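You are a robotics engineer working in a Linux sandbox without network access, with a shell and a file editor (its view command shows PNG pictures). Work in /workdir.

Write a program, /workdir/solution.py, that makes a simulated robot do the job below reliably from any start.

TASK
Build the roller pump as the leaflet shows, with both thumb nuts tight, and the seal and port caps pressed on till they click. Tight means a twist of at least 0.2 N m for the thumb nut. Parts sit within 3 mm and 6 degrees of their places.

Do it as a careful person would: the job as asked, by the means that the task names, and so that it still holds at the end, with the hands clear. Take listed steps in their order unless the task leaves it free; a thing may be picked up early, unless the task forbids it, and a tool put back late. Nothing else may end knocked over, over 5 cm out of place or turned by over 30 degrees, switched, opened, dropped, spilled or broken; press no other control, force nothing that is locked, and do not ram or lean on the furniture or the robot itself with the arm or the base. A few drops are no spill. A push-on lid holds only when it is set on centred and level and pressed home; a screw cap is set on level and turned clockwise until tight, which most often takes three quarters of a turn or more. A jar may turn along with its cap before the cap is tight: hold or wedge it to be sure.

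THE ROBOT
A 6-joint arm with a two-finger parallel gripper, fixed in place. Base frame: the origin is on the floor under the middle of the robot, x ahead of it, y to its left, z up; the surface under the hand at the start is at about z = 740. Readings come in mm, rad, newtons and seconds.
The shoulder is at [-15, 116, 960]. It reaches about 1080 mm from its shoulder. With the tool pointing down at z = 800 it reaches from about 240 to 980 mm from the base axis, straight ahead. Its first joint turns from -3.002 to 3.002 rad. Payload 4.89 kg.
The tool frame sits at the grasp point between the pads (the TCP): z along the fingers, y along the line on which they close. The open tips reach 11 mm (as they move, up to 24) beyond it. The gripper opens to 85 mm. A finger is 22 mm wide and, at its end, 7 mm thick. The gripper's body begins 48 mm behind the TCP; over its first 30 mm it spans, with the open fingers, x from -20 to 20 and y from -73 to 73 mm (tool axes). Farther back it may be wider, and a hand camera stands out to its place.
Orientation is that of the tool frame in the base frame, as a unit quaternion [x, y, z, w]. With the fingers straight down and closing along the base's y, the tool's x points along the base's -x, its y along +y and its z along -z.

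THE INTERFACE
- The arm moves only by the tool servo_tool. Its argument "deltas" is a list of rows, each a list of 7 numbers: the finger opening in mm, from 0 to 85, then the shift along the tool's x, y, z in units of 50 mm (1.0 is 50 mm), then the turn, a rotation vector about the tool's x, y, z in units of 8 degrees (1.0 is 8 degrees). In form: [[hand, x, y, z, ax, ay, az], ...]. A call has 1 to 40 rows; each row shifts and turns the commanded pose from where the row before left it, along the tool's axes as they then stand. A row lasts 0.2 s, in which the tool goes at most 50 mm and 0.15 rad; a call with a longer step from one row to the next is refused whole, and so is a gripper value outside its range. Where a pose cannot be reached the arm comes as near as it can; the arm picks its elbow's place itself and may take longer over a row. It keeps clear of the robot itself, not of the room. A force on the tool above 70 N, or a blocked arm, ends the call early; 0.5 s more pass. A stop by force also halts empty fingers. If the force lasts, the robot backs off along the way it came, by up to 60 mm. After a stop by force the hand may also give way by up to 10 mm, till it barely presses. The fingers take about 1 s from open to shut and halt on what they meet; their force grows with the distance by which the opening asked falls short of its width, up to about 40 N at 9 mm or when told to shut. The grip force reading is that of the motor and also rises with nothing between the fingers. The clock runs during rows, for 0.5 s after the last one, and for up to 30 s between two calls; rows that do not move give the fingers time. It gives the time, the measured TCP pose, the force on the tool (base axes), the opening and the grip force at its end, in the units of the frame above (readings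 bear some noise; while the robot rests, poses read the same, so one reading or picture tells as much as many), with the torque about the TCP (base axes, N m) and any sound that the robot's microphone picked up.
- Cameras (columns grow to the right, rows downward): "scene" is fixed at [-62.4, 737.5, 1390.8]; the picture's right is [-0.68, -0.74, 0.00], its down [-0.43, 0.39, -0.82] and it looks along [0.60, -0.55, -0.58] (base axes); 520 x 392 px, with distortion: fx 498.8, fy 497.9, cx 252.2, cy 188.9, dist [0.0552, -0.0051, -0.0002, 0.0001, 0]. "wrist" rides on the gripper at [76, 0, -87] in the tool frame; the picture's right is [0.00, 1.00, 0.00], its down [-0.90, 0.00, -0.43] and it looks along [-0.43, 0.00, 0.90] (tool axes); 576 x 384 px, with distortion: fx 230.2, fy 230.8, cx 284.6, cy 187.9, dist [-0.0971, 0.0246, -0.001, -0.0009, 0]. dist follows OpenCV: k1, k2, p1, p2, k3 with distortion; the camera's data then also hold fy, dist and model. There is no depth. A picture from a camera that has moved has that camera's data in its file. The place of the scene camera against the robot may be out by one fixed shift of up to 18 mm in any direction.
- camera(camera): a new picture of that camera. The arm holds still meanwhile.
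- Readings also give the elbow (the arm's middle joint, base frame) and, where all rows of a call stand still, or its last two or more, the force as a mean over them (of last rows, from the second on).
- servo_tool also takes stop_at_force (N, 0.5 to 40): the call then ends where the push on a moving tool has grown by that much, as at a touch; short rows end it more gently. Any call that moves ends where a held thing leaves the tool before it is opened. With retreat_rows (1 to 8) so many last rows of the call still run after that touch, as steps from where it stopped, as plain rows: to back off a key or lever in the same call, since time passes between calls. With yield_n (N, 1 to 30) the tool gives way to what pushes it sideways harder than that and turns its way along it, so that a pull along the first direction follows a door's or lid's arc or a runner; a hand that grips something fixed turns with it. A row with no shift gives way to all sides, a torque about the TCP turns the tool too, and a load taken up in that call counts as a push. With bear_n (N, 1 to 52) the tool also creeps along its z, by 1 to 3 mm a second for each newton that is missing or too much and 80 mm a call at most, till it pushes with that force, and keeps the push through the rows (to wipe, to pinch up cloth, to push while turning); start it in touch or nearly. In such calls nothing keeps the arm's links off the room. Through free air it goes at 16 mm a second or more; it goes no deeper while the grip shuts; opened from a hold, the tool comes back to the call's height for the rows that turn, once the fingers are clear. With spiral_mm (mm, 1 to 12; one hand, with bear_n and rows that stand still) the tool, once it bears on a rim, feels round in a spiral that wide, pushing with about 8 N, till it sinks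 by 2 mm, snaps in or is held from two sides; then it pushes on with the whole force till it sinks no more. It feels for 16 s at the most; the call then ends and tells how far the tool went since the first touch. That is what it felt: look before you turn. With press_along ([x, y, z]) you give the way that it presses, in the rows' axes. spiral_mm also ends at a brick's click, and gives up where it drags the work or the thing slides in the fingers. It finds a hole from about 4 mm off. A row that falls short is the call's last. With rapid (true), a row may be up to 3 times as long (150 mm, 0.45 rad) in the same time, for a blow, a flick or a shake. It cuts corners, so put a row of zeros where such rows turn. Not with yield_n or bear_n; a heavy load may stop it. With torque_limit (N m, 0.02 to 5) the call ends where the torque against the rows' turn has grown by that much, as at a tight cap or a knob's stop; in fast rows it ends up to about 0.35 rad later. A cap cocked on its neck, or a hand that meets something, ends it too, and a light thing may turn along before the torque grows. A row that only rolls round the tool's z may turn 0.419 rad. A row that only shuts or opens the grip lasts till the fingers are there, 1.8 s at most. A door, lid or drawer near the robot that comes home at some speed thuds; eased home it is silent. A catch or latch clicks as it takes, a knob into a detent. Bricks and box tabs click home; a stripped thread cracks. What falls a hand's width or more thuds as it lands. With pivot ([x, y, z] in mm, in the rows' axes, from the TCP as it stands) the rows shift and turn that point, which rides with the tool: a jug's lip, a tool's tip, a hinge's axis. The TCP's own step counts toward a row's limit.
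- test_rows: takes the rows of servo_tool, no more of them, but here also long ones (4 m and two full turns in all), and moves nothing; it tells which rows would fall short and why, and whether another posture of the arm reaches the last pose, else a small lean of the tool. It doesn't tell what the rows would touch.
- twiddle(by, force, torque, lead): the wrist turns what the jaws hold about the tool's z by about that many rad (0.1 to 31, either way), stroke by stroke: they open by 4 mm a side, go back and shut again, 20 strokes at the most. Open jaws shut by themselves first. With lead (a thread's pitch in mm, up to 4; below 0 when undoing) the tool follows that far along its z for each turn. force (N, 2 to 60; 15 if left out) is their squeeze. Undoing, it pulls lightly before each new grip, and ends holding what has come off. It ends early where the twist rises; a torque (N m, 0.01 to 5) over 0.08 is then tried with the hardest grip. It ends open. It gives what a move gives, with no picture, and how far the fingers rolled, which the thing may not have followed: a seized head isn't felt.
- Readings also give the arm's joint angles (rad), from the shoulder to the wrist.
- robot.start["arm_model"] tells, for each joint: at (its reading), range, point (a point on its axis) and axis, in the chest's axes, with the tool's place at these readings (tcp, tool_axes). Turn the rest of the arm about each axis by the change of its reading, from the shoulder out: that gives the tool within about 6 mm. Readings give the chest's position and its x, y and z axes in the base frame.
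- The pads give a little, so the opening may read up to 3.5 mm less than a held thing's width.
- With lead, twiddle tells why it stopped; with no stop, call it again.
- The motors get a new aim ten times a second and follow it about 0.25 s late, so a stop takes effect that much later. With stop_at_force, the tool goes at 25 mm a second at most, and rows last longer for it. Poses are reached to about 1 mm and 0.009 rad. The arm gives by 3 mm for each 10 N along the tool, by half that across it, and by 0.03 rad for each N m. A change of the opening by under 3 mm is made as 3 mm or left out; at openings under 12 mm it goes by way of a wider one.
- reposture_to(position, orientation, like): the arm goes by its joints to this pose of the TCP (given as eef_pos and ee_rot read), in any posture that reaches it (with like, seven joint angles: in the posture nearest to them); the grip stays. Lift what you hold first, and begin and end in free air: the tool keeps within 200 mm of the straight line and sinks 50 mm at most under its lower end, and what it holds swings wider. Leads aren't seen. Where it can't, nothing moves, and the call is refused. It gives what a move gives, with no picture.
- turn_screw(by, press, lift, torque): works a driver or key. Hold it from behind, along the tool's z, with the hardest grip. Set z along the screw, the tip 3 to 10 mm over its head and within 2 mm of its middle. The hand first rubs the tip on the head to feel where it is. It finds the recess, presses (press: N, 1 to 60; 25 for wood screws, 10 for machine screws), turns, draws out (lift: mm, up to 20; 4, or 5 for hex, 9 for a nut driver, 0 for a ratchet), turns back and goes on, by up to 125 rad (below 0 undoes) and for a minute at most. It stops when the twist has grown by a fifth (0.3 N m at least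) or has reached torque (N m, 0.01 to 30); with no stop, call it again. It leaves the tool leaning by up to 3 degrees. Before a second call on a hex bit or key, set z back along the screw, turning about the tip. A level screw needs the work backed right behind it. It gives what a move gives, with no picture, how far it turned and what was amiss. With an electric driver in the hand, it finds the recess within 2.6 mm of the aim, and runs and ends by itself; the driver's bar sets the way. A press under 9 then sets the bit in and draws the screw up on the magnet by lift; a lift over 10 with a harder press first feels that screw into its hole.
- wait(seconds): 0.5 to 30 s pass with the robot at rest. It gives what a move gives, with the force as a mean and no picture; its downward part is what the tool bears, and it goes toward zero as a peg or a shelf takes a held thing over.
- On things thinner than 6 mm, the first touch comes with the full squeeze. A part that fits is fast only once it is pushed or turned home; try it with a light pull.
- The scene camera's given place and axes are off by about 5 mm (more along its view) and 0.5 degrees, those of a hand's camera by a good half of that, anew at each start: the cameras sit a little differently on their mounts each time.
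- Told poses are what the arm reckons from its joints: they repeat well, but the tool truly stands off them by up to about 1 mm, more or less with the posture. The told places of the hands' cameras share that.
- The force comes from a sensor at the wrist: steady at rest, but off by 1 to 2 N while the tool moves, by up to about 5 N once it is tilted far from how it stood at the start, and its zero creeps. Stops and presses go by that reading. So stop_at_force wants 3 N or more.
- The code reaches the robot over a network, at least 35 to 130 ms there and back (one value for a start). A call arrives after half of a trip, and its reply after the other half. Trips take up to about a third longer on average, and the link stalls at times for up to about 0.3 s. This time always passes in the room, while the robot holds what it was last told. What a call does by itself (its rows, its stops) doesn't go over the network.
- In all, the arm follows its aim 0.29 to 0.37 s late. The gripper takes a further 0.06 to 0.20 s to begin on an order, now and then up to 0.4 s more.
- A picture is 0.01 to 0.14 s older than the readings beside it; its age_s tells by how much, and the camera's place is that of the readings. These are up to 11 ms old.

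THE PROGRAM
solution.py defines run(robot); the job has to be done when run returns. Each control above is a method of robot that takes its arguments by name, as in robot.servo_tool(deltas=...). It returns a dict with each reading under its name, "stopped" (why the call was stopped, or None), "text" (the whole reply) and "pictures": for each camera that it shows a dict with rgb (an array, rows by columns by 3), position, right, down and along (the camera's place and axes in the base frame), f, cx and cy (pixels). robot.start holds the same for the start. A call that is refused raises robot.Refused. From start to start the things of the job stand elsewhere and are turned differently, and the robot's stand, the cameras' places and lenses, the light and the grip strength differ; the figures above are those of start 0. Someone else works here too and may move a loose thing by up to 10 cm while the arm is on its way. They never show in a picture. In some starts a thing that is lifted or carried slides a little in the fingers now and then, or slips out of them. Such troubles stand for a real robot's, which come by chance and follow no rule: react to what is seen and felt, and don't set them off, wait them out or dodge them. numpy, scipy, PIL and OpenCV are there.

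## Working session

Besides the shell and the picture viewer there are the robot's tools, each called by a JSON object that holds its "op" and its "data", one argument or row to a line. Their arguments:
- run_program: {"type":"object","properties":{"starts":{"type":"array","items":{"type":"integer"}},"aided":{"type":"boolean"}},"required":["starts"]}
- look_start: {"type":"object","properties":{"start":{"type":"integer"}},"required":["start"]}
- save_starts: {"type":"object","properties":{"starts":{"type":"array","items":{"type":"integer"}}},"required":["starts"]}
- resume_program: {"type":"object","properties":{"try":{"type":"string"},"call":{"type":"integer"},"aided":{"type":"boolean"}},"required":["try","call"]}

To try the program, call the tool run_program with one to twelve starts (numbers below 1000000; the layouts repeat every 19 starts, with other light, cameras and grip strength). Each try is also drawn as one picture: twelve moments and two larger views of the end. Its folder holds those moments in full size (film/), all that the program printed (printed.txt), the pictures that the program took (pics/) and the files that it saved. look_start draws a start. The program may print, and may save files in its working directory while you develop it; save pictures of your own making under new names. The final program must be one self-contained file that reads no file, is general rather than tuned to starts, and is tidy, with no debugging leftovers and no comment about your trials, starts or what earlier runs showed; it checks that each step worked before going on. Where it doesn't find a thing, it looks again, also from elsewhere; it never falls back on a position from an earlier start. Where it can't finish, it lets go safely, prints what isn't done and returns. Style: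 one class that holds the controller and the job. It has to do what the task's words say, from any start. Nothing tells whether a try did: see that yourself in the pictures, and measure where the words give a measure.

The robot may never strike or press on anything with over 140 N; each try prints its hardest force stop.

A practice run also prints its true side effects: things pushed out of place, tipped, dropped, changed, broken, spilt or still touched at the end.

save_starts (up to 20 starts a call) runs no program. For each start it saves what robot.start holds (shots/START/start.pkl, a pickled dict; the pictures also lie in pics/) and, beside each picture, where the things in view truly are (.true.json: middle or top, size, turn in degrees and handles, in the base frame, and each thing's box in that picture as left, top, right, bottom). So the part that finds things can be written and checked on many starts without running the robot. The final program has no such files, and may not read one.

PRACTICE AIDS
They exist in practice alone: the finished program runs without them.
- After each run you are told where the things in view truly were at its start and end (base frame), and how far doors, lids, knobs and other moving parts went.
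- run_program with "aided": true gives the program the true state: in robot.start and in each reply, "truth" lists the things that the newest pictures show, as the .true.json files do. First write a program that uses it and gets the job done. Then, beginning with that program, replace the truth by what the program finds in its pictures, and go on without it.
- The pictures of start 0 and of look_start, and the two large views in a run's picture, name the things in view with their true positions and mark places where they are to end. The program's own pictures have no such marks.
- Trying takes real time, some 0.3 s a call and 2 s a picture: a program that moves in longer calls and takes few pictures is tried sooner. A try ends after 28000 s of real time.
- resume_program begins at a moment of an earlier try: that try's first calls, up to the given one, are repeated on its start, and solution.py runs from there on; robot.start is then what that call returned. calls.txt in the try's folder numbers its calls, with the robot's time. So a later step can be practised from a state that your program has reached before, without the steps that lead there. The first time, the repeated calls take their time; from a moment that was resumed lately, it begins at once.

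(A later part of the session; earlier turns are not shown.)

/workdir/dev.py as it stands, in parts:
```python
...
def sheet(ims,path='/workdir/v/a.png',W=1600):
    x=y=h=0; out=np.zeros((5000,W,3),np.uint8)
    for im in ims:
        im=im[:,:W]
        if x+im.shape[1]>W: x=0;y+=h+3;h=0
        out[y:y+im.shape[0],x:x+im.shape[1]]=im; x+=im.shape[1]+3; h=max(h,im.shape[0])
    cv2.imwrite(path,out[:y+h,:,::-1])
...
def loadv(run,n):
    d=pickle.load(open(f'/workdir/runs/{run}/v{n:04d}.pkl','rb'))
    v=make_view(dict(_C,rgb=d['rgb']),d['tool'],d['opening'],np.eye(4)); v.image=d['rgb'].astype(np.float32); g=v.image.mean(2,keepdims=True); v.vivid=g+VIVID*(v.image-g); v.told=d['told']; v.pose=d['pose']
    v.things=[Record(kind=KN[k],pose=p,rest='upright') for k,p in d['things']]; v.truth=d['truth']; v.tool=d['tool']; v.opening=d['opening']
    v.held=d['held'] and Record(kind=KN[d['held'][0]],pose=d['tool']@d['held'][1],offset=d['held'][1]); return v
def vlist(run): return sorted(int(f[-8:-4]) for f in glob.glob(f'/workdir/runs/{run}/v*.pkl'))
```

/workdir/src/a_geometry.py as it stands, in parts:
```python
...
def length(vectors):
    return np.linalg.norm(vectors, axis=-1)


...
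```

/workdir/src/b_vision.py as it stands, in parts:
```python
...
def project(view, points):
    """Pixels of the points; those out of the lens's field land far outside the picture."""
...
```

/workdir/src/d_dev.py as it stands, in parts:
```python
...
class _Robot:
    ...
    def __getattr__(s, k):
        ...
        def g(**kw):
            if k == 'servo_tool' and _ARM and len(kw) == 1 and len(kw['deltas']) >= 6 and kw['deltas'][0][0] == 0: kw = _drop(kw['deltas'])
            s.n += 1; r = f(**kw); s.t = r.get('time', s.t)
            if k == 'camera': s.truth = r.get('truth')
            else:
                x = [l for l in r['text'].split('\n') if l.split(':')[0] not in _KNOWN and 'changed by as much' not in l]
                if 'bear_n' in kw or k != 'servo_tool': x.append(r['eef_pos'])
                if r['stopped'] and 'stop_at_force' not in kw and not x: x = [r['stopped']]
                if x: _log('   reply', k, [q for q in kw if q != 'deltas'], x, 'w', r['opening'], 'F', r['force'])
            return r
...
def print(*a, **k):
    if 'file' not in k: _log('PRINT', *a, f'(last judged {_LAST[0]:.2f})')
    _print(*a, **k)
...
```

```bash
cd /workdir && cat > lg.sh <<'E'
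#!/bin/bash
# lg.sh RUN [from-step [to-step]]
awk -v a="${2:--1}" -v b="${3:-99}" 'BEGIN{s=-1} /==== step/{s=$5} /^(Traceback|  |$|During)/{next} {if(s>=a&&s<=b)print}' runs/$1/dev.log | grep -v "==== step\|\['stops so far[^']*'\]\|heard: thud\|check_held slid 0.0\|set_down lost 0" | sed 's/  */ /g; s/ roll [-0-9.]* span [0-9]*//; s/ [0-9]*s\]/]/; s/; trying again//; s/stops so far[^,]*, the hardest at [0-9]* N//; s/(the readings are from after the stop); the commanded pose is now the measured one//; s/\. / /g; s/\.\]/]/g' | cut -c1-${W:-170}
E
sed -i "s/and 'changed by as much' not in l\]/and 'changed by as much' not in l and 'stops so far' not in l]/" src/d_dev.py
./lg.sh 024_start38 0 1 | head -70
```

```text
[79] plan_grip dowel [538 442 773] 0.82 lean 0 w 8 +16 tool in thing [-0 -0 57.4]
[87] pick share 0.61 w 8.1 offset [-0.2 0 57.7]
[91] insert foot 35.1 (release 30) off [-0.1 0.3] F [0.5, 0.7, -2.5]
[99] push click False at 60.9 for 61.4 peak 15 side 1
[105] feel_top 78.2 for 77.6
[112] push click False at 74.1 for 74.3 peak 30 side 3
[113] plan_grip dowel [550 618 773] 0.71 lean 0 w 8 +16 tool in thing [ 0 -0 57.4]
[120] pick share 0.83 w 8.1 offset [-0.4 0 57.6]
[120] FORCED DROP late 20 of 24
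[121] LOST dowel at [-32 -18 118] in body; body [660 250]
[121] PRINT the dowel slipped (last judged 0.83)
[140] look_closer dowel askew [865 512 767] 0.59 tilt 27 (truth d [-221 -230 15] tilt 90)
[144] look_closer dowel [535 445 772] 0.10 tilt 0 (truth d [ 109 -163 10] tilt 90)
[148] look_closer dowel lying [643 281 782] 0.60 tilt 90 (truth d [1 1 0] tilt 90)
[152] look_closer dowel lying [506 97 757] 0.04 tilt 90 (truth d [135 120 32] tilt 2)
[152] survey [643 283] 6 spots for dowel, 18 loose, lacking []: dowel lying [643 281 782] 0.60
[152] plan_grip dowel lying [643 281 782] 0.60 lean 0 w 8 +16 tool in thing [-21.9 -0 52 ]
[155] PRINT the dowel isn't where it was (last judged 0.18)
[173] look_closer dowel lying [475 75 749] 0.20 tilt 90 (truth d [166 142 40] tilt 2)
[181] look_closer dowel askew [645 282 777] 0.48 tilt 87 (truth d [-1 0 5] tilt 90)
[185] look_closer dowel lying [506 96 757] 0.11 tilt 90 (truth d [135 121 32] tilt 2)
[189] look_closer dowel lying [478 76 761] 0.00 tilt 90 (truth d [163 141 28] tilt 2)
[189] survey [643 281] 6 spots for dowel, 18 loose, lacking []: dowel askew [645 282 777] 0.48
[189] plan_grip dowel askew [645 282 777] 0.48 lean 51 w 8.0 +16.0 tool in thing [ 3 18.2 59.2]
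[192] PRINT the dowel isn't where it was (last judged 0.17)
[214] look_closer dowel askew [661 206 809] 0.68 tilt 1 (truth d [-20 11 -20] tilt 2)
[214] survey [645 282] 6 spots for dowel, 18 loose, lacking []: dowel askew [661 206 809] 0.68
[214] plan_grip dowel askew [661 206 809] 0.68 lean 1 w 8.0 +16.0 tool in thing [ 0.3 -0.1 62.4]
[226] reply servo_tool [] ['', 'stopped in row 5: the force on the tool passed its limit at 80 N '] w 7.3 F [3.0, 2.7, -2.1]
[226] PRINT the arm didn't get there: stopped in row 5: the force on the tool passed its limit at 80 N  (last judged 0.57)
[227] reply servo_tool [] ['', 'stopped in row 7: the held thing left the tool; the commanded pose is now the measured one'] w 0.0 F [-0.3, 0.6, 0.0]
[227] LOST dowel at [ 44 -3 152] in body; body [660 250]
[227] PRINT the dowel slipped (last judged 0.57)
[248] look_closer dowel askew [660 206 809] 0.68 tilt 1 (truth d [-19 11 -20] tilt 2)
[248] survey [658 207] 6 spots for dowel, 18 loose, lacking []: dowel askew [660 206 809] 0.68
[248] plan_grip dowel askew [660 206 809] 0.68 lean 0 w 8.0 +16.0 tool in thing [ 0.3 -0.1 62.4]
[260] reply servo_tool [] ['', 'stopped in row 5: the held thing left the tool; the commanded pose is now the measured one'] w 0.0 F [-0.1, 0.7, -0.2]
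[260] LOST dowel at [ 43 0 147] in body; body [660 250]
[260] PRINT the dowel slipped (last judged 0.67)
[281] look_closer dowel askew [661 206 808] 0.64 tilt 1 (truth d [-20 11 -19] tilt 2)
[281] survey [661 207] 6 spots for dowel, 18 loose, lacking []: dowel askew [661 206 808] 0.64
[281] plan_grip dowel askew [661 206 808] 0.64 lean 1 w 8.0 +16.0 tool in thing [ 0.3 -0.1 62.4]
[291] reply servo_tool [] ['', 'stopped in row 5: the held thing left the tool; the commanded pose is now the measured one'] w 0.0 F [0.0, 0.2, 0.8]
[291] LOST dowel at [ 47 4 146] in body; body [660 250]
[291] PRINT the dowel slipped (last judged 0.27)
[308] look_closer dowel lying [644 282 782] 0.55 tilt 90 (truth d [-0 0 0] tilt 90)
[316] look_closer dowel askew [505 95 759] 0.30 tilt 93 (truth d [136 122 30] tilt 2)
[324] look_closer dowel askew [535 79 752] 0.21 tilt 114 (truth d [106 138 37] tilt 2)
[328] look_closer dowel [529 -22 770] 0.12 tilt 0 (truth d [112 239 19] tilt 2)
[328] survey [664 204] 6 spots for dowel, 18 loose, lacking []: dowel lying [644 282 782] 0.55
[328] plan_grip dowel lying [644 282 782] 0.55 lean 0 w 8 +16 tool in thing [-21.9 0 -2 ]
[339] pick share 0.79 w 8.1 offset [-2.5 0 22.8]
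[348] look_closer dowel lying [761 289 743] 0.67 tilt 90 (truth d [-2 0 1] tilt 90)
[348] plan_grip dowel lying [761 289 743] 0.67 lean 45 w 8 +16 tool in thing [-22.6 0 34.2]
[355] pick share 0.45 w 8.1 offset [-8.2 0 39.8]
[364] look_closer dowel [761 292 764] 0.78 tilt 0 (truth d [0 0 1] tilt 180)
[364] plan_grip dowel [761 292 764] 0.78 lean 0 w 8 +16 tool in thing [-0 -0.2 57.4]
[371] pick share 0.71 w 8.1 offset [ 0.6 -0 57.1]
[373] check_held slid 2.1 truth d [-0.4 -0.1 3 ] tilt 179
[378] reply servo_tool ['bear_n'] ['', [643.7, 284.8, 833.2]] w 8.1 F [-1.5, 0.3, 9.6]
[379] insert foot 35.2 (release 30) off [0.9 0.3] F [1.8, 2.3, 3.0]
[386] push click False at 62.1 for 62.3 peak 16 side 2
[395] feel_top 75.2 for 78.0
[400] push click False at 73.9 for 74.3 peak 23 side 4
```

```bash
cd /workdir && ./lg.sh 024_start40 0 0 | head -24; echo ====; ./lg.sh 024_start43 1 1 | head -22; echo ====; ./lg.sh 024_start44 1 1 | head -16
```

```text
[83] plan_grip dowel [611 546 773] 0.77 lean 0 w 8 +16 tool in thing [ 0 0 57.4]
[91] pick share 0.55 w 7.9 offset [ 0.3 -0 57.2]
[91] FORCED DROP late 17 of 25
[92] LOST dowel at [ 33 -19 157] in body; body [710 200]
[92] PRINT the dowel slipped (last judged 0.55)
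[109] look_closer dowel lying [547 -66 750] 0.24 tilt 90 (truth d [140 249 32] tilt 90)
[117] look_closer dowel askew [809 270 803] 0.30 tilt 4 (truth d [-122 -87 -21] tilt 90)
[121] look_closer dowel lying [684 183 782] 0.29 tilt 90 (truth d [3 0 0] tilt 90)
[125] look_closer dowel [553 365 773] 0.00 tilt 0 (truth d [45 6 0] tilt 0)
[125] survey [690 167] 6 spots for dowel, 18 loose, lacking ['dowel']: roller lying [777 133 746] 0.45
[125] plan_grip dowel [598 371 773] 0.76 lean 0 w 8 +16 tool in thing [ 0 0 57.4]
[136] pick share 0.63 w 7.9 offset [-0.2 0 57.3]
[141] PRINT the arm didn't get there: None (last judged 0.63)
[152] look_closer dowel [611 119 765] 0.51 tilt 0 (truth d [-1 1 0] tilt 0)
[152] plan_grip dowel [611 119 765] 0.51 lean 0 w 8 +16 tool in thing [-0 -0 57.4]
[159] pick share 0.44 w 7.9 offset [-0.3 -0 57.8]
[164] PRINT the arm didn't get there: None (last judged 0.44)
[175] look_closer dowel [609 120 765] 0.59 tilt 0 (truth d [-0 0 0] tilt 0)
[175] plan_grip dowel [609 120 765] 0.59 lean 0 w 8 +16 tool in thing [ 0.1 -0.1 57.4]
[186] pick share 0.49 w 7.9 offset [ 0.3 -0 57 ]
[191] PRINT the arm didn't get there: None (last judged 0.49)
[202] look_closer dowel [610 121 765] 0.51 tilt 0 (truth d [ 0 -0 0] tilt 0)
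[202] plan_grip dowel [610 121 765] 0.51 lean 0 w 8 +16 tool in thing [-0.1 0.5 57.4]
[213] pick share 0.44 w 7.9 offset [-0.3 0 56.6]
====
[164] plan_grip dowel [653 407 772] 0.64 lean 0 w 8 +16 tool in thing [-0 -0 57.4]
[171] pick share 0.56 w 8.1 offset [ 0.3 0 57.9]
[171] FORCED DROP late 14 of 18
[172] LOST dowel at [-33 -20 118] in body; body [710 200]
[172] PRINT the dowel slipped (last judged 0.56)
[193] look_closer dowel askew [893 15 780] 0.00 tilt 147 (truth d [-202 152 9] tilt 179)
[201] look_closer dowel askew [711 244 810] 0.65 tilt 1 (truth d [-20 -77 -21] tilt 179)
[205] look_closer roller [645 240 751] 0.47 tilt 0 (truth d [0 0 1] tilt 0)
[209] look_closer roller lying [550 39 751] 0.07 tilt 90 (truth d [ 75 138 1] tilt 0)
[213] look_closer roller lying [566 34 759] 0.11 tilt 90 (truth d [ 59 143 -7] tilt 0)
[217] look_closer roller [672 293 759] 0.15 tilt 0 (truth d [56 21 1] tilt 0)
[217] survey [690 233] 6 spots for dowel, 18 loose, lacking []: dowel askew [711 244 810] 0.65 | roller [645 240 751] 0.47
[217] plan_grip dowel askew [711 244 810] 0.65 lean 0 w 8.0 +16.0 tool in thing [ 0.5 -0 62.4]
[229] reply servo_tool [] ['stopped in row 5: the held thing left the tool; the commanded pose is now the measured one'] w 0.0 F [-1.0, -0.4, 1.2]
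[229] LOST dowel at [-44 -0 149] in body; body [710 200]
[229] PRINT the dowel slipped (last judged 0.71)
[246] look_closer dowel lying [654 241 743] 0.33 tilt 90 (truth d [ 1 -0 1] tilt 90)
[250] look_closer dowel lying [536 40 757] 0.09 tilt 90 (truth d [155 127 32] tilt 179)
[254] look_closer dowel lying [538 38 749] 0.08 tilt 90 (truth d [153 129 40] tilt 179)
[262] look_closer dowel askew [706 242 820] 0.16 tilt 13 (truth d [-15 -75 -31] tilt 179)
[262] survey [710 244] 6 spots for dowel, 17 loose, lacking ['dowel']: roller [645 240 751] 0.47
[310] look_closer dowel askew [932 410 768] 0.54 tilt 29 (truth d [-277 -169 -24] tilt 90)
====
[115] plan_grip dowel [670 563 773] 0.70 lean 0 w 8 +16 tool in thing [ 0 0 57.4]
[126] pick share 0.68 w 7.9 offset [ 0.1 0 57.9]
[126] FORCED DROP late 19 of 24
[127] LOST dowel at [-33 -18 125] in body; body [660 200]
[127] PRINT the dowel slipped (last judged 0.68)
[146] look_closer dowel askew [859 446 767] 0.59 tilt 29 (truth d [-313 -150 -23] tilt 90)
[150] look_closer dowel lying [488 21 758] 0.16 tilt 90 (truth d [154 146 31] tilt 2)
[158] look_closer dowel askew [642 47 741] 0.00 tilt 90 (truth d [ -0 120 48] tilt 2)
[162] look_closer dowel [631 165 803] 0.15 tilt 0 (truth d [ 11 2 -14] tilt 2)
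[162] survey [641 233] 6 spots for dowel, 18 loose, lacking []: dowel askew [859 446 767] 0.59
[162] plan_grip dowel askew [859 446 767] 0.59 lean 27 w 8.0 +16.0 tool in thing [-21.7 3 29.5]
[162] PRINT no free way there (last judged 0.15)
[163] plan_grip dowel askew [859 446 767] 0.59 lean 27 w 8.0 +16.0 tool in thing [-21.7 3 29.5]
[163] PRINT no free way there (last judged 0.15)
[164] plan_grip dowel askew [859 446 767] 0.59 lean 27 w 8.0 +16.0 tool in thing [-21.7 3 29.5]
[164] PRINT no free way there (last judged 0.15)
```

```bash
cd /workdir && cat >> dev.py <<'E'
def crop(v,c,r=45,k=3):
    uv=project(v,np.array([c],float))[0]; s=int(r*230/length(v.pose[:3,3]-c))
    im=cv2.getRectSubPix(v.image.clip(0,255).astype(np.uint8),(2*s,2*s),tuple(map(float,uv)))
    return cv2.resize(im,(int(r*2*k),)*2,interpolation=cv2.INTER_CUBIC)
def near(run,a,b): return [loadv(run,n) for n in vlist(run) if a<=n<=b]
E
python3 - <<'E'
from dev import *
ims=[]
for run,a,b,c in (('024_start38',145,155,(644,282,782)),('024_start40',118,121,(687,183,782)),('024_start43',243,246,(655,241,744)),('024_start44',128,142,(546,296,744)),('024_start46',1052,1059,(644,110,750))):
    V=near(run,a,b); V=sorted(V,key=lambda v:length(v.pose[:3,3]-c))[:3]
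    ims+=[crop(v,c,40,3.3) for v in V]
sheet(ims)
print([t for t in V[0].truth][:3])
E
```

```text
[{'name': 'bronze bushing', 'centre': [710.0, 150.0, 771.0], 'size': [20.0, 20.0, 14.0], 'yaw': -34.0, 'tilt': 0, 'foot_top_z': [764.0, 778.0]}, {'name': 'pump dowel', 'centre': [691.0, 183.0, 789.0], 'size': [8.0, 8.0, 50.0], 'yaw': -90.0, 'tilt': 1, 'foot_top_z': [764.0, 814.0]}, {'name': 'pump dowel', 'centre': [691.0, 117.0, 789.0], 'size': [8.0, 8.0, 50.0], 'yaw': -149.0, 'tilt': 0, 'foot_top_z': [764.0, 814.0]}]
```

View /workdir/v/a.png

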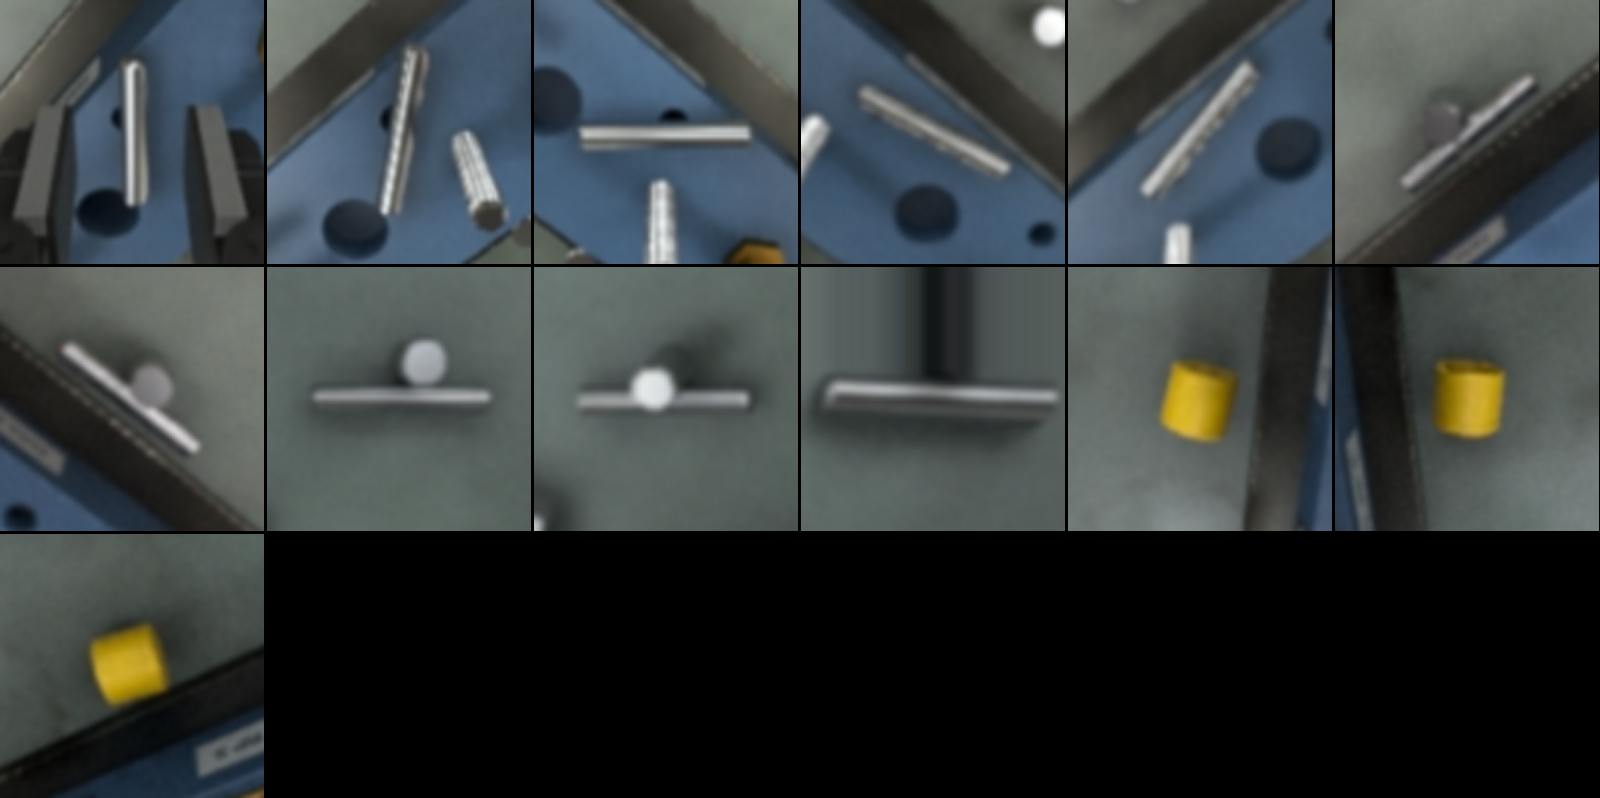

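```bash
cd /workdir && ./lg.sh 024_start49 5 5 | head -26; echo ====; ./lg.sh 024_start38 5 5 | head -12; echo ====; ./lg.sh 024_start42 5 5 | head -10;  echo ====; ./lg.sh 024_start45 2 2 | head -14; echo ===; ./lg.sh 024_start46 6 10 | grep -v "feel_top\|look_into\|pick share" | head -40
```

```text
[408] plan_grip rotor [812 471 769] 0.79 lean 0 w 12 +16 tool in thing [ 0 -0 86.4]
[416] pick share 0.71 w 11.6 offset [-0.4 0 86.1]
[416] FORCED DROP late 24 of 30
[417] LOST rotor at [ -0 -1 185] in body; body [710 149]
[417] PRINT the rotor slipped (last judged 0.71)
[434] look_closer rotor [684 144 835] 0.68 tilt 0 (truth d [-1 0 -1] tilt 0)
[434] survey [709 149] 6 spots for rotor, 14 loose, lacking []: 
[434] plan_grip rotor [684 144 835] 0.68 lean 0 w 12 +16 tool in thing [-0 -0 86.4]
[437] PRINT the rotor isn't where it was (last judged 0.00)
[455] look_closer rotor [684 144 835] 0.67 tilt 0 (truth d [-1 0 -1] tilt 0)
[455] survey [684 144] 6 spots for rotor, 14 loose, lacking []: 
[455] plan_grip rotor [684 144 835] 0.67 lean 0 w 12 +16 tool in thing [ 0 -0 86.4]
[458] PRINT the rotor isn't where it was (last judged 0.00)
[476] look_closer rotor lying [749 263 768] 0.27 tilt 90 (truth d [ -66 -105 80] tilt 0)
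[476] survey [684 144] 6 spots for rotor, 13 loose, lacking ['rotor']: 
[526] look_closer rotor askew [665 200 798] 0.41 tilt 81 (truth d [-716 331 -782] tilt 108)
[534] look_closer rotor askew [755 203 788] 0.34 tilt 87 (truth d [-778 328 -770] tilt 108)
[542] look_closer rotor askew [908 178 800] 0.17 tilt 14 (truth d [-942 351 -796] tilt 108)
[542] survey [710 149] 21 spots for rotor, 13 loose, lacking ['rotor']: 
[592] look_closer rotor askew [747 99 777] 0.22 tilt 81 (truth d [-770 432 -761] tilt 108)
[596] look_closer rotor lying [ 950 -373 760] 0.14 tilt 90 (truth d [-990 890 -742] tilt 108)
[604] look_closer rotor askew [667 97 788] 0.38 tilt 81 (truth d [-718 434 -772] tilt 108)
[608] look_closer rotor lying [ 955 -138 760] 0.30 tilt 90 (truth d [-990 683 -742] tilt 108)
[608] survey [710 149] 21 spots for rotor, 13 loose, lacking ['rotor']: 
[688] look_closer rotor askew [913 -58 807] 0.00 tilt 90 (truth d [-951 575 -789] tilt 108)
[696] look_closer rotor askew [678 201 807] 0.31 tilt 94 (truth d [-729 331 -789] tilt 108)
====
[673] plan_grip rotor [494 323 768] 0.78 lean 0 w 12 +16 tool in thing [-0 -0 86.4]
[681] pick share 0.75 w 11.7 offset [-0.4 0 86.8]
[681] FORCED DROP late 14 of 18
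[682] LOST rotor at [ -0 -1 180] in body; body [660 250]
[682] PRINT the rotor slipped (last judged 0.75)
[703] look_closer rotor askew [661 250 793] 0.00 tilt 1 (truth d [-1 -0 1] tilt 0)
[707] look_closer rotor lying [624 365 766] 0.19 tilt 90 (truth d [ 36 -101 42] tilt 0)
[707] survey [660 250] 6 spots for rotor, 13 loose, lacking ['rotor']: 
[757] look_closer rotor askew [617 303 786] 0.33 tilt 80 (truth d [ 30 -53 20] tilt 0)
[765] look_closer rotor askew [619 190 777] 0.27 tilt 80 (truth d [28 60 28] tilt 0)
[769] look_closer rotor lying [687 156 796] 0.14 tilt 90 (truth d [-13 94 12] tilt 0)
[777] look_closer rotor askew [613 196 818] 0.30 tilt 85 (truth d [ 33 54 -11] tilt 0)
====
[442] plan_grip rotor [779 210 768] 0.74 lean 0 w 12 +16 tool in thing [ 0 -0 86.4]
[449] pick share 0.68 w 12.0 offset [ 0.3 -0 86.7]
[449] FORCED DROP late 10 of 16
[450] LOST rotor at [ -0 0 184] in body; body [661 151]
[450] PRINT the rotor slipped (last judged 0.68)
[467] look_closer rotor [683 162 834] 0.00 tilt 0 (truth d [-0 -0 -0] tilt 0)
[467] survey [660 151] 6 spots for rotor, 13 loose, lacking ['rotor']: 
[513] look_closer rotor [683 162 834] 0.00 tilt 0 (truth d [-0 0 -0] tilt 0)
[521] look_closer rotor askew [624 197 761] 0.11 tilt 80 (truth d [ 45 -35 84] tilt 0)
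[529] look_closer rotor askew [616 100 797] 0.39 tilt 81 (truth d [54 62 49] tilt 0)
====
[233] plan_grip bushing [779 352 747] 0.96 lean 0 w 20 +16 tool in thing [ 0 0 30.4]
[242] pick share 0.98 w 19.5 offset [ 0.4 0 30.5]
[242] FORCED DROP mid 15 of 24
[243] LOST bushing at [ -0 1 145] in body; body [710 150]
[243] PRINT the bushing slipped (last judged 0.98)
[260] look_closer bushing [723 187 785] 0.00 tilt 0 (truth d [0 1 0] tilt 0)
[268] look_closer bushing askew [618 35 746] 0.45 tilt 86 (truth d [105 153 39] tilt 0)
[276] look_closer bushing askew [710 233 779] 0.57 tilt 21 (truth d [ 13 -45 6] tilt 0)
[284] look_closer bushing askew [814 -89 750] 0.32 tilt 47 (truth d [-91 277 35] tilt 0)
[284] survey [711 150] 6 spots for bushing, 17 loose, lacking []: bushing askew [710 233 779] 0.57
[284] plan_grip bushing askew [710 233 779] 0.57 lean 0 w 20.0 +16.0 tool in thing [-2.6 -8.9 31.2]
[287] PRINT the bushing isn't where it was (last judged 0.00)
[305] look_closer bushing [723 188 785] 0.88 tilt 0 (truth d [0 0 0] tilt 0)
[305] survey [710 233] 6 spots for bushing, 17 loose, lacking []: 
===
[358] plan_grip roller [771 250 751] 0.87 lean 0 w 12 +16 tool in thing [ 5 -0 37.4]
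[373] insert foot 53.9 (release 54) off [0.4 0.1] F [-0.3, -1.6, 0.1]
[378] pocket_is_full True
[378] plan_grip roller [637 157 751] 0.84 lean 0 w 12 +16 tool in thing [-4.3 -2.5 37.4]
[385] FORCED DROP late 28 of 33
[386] LOST roller at [ 6 19 128] in body; body [709 150]
[386] PRINT the roller slipped (last judged 0.68)
[407] look_closer roller askew [839 26 753] 0.53 tilt 146 (truth d [-116 119 41] tilt 0)
[411] look_closer roller [598 336 771] 0.24 tilt 0 (truth d [ 62 -44 -19] tilt 0)
[419] look_closer roller askew [703 164 792] 0.00 tilt 11 (truth d [ 20 -19 2] tilt 0)
[427] look_closer roller askew [867 247 806] 0.24 tilt 25 (truth d [-144 -102 -12] tilt 0)
[427] survey [724 146] 6 spots for roller, 12 loose, lacking []: roller askew [839 26 753] 0.53
[427] plan_grip roller [560 582 751] 0.81 lean 0 w 12 +16 tool in thing [ 4.3 2.5 37.4]
[443] reply servo_tool ['bear_n'] [[727.6, 144.3, 841.6]] w 12.1 F [-0.1, -0.7, 9.2]
[446] reply servo_tool ['bear_n', 'spiral_mm'] ['the tool went since the first touch: [-2.3, -2.2, -0.5]', [724.9, 141.9, 840.9]] w 11.7 F [-0.4, -6.8, 9.2]
[448] reply servo_tool ['bear_n', 'spiral_mm'] ['the tool went since the first touch: [3.3, -9.7, -0.5]', [727.7, 134.4, 840.4]] w 11.7 F [-2.2, 4.7, 7.1]
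[449] PRINT the roller won't go in (last judged 0.66)
[459] look_closer roller [610 69 751] 0.54 tilt 0 (truth d [ 1 -1 1] tilt 0)
[459] plan_grip roller [659 292 751] 0.71 lean 0 w 12 +16 tool in thing [ 2.5 -4.3 37.4]
[475] reply servo_tool ['bear_n'] [[728.2, 143.9, 841.8]] w 12.1 F [-2.0, -0.5, 9.6]
[478] reply servo_tool ['bear_n', 'spiral_mm'] ['the tool went since the first touch: [-3.2, 0.5, -0.4]', [725.0, 144.5, 841.4]] w 12.1 F [-1.2, -3.7, 6.6]
[480] reply servo_tool ['bear_n', 'spiral_mm'] ['the tool went since the first touch: [-0.8, -2.4, -0.3]', [724.2, 142.1, 841.2]] w 11.7 F [3.3, 0.7, 6.0]
[481] PRINT the roller won't go in (last judged 0.75)
[491] look_closer roller [610 230 751] 0.48 tilt 0 (truth d [ 1 -1 1] tilt 0)
[491] plan_grip roller [624 560 751] 0.70 lean 0 w 12 +16 tool in thing [ 2.5 4.3 37.4]
[503] reply servo_tool ['bear_n'] [[727.9, 143.9, 842.1]] w 12.1 F [-1.4, -1.3, 9.6]
[506] reply servo_tool ['bear_n', 'spiral_mm'] ['the tool went since the first touch: [-0.2, -2.3, -0.3]', [727.8, 141.9, 841.6]] w 12.1 F [-0.9, 1.0, 7.7]
[508] reply servo_tool ['bear_n', 'spiral_mm'] ['the tool went since the first touch: [-3.7, -10.0, -0.6]', [724.3, 130.7, 841.2]] w 11.7 F [-0.6, 6.2, 7.6]
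[509] PRINT the roller won't go in (last judged 0.47)
[519] look_closer roller [689 -51 751] 0.40 tilt 0 (truth d [-1 0 1] tilt 0)
[519] set_down lost 1
[539] look_closer roller askew [720 145 793] 0.00 tilt 24 (truth d [ 0 -5 1] tilt 0)
[543] look_closer roller [688 -50 751] 0.55 tilt 0 (truth d [ 0 -1 1] tilt 0)
[547] look_closer roller [ 546 -195 765] 0.17 tilt 0 (truth d [142 144 -13] tilt 0)
[555] look_closer roller askew [720 135 814] 0.26 tilt 28 (truth d [ 0 5 -20] tilt 0)
[559] look_closer roller [ 539 -242 765] 0.10 tilt 0 (truth d [149 191 -13] tilt 0)
[559] survey [689 -51] 6 spots for roller, 11 loose, lacking ['roller']: roller [611 68 751] 0.54 | roller [610 230 751] 0.48 | roller [688 -50 751] 0.55
[561] pocket_is_full True
[563] pocket_is_full True
[563] plan_grip roller [688 -50 751] 0.55 lean 0 w 12 +16 tool in thing [ 4.8 -1.3 37.4]
```

```bash
cd /workdir && ls && wc -l src/*.py
```

```text
build.py
cache
cal0.npy
cam.py
data.py
dev.py
e1.py
e2.py
e3.py
ed.py
fit.py
lg.sh
lib.py
lookp.py
m1.py
m2.py
m3.py
m4.py
m5.py
p1.py
p2.py
pb.py
pics
plan.py
runs
sh.py
shots
show_truth.py
solution.py
src
start0
t1.py
t10.py
t11.py
t12.py
t13.py
t14.py
t15.py
t16.py
t2.py
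t3.py
t4.py
t5.py
t6.py
t7.py
t8.py
t9.py
truth.pkl
v
x.py
  352 src/a_geometry.py
  357 src/b_vision.py
  846 src/c_robot.py
  123 src/d_dev.py
 1678 total
```

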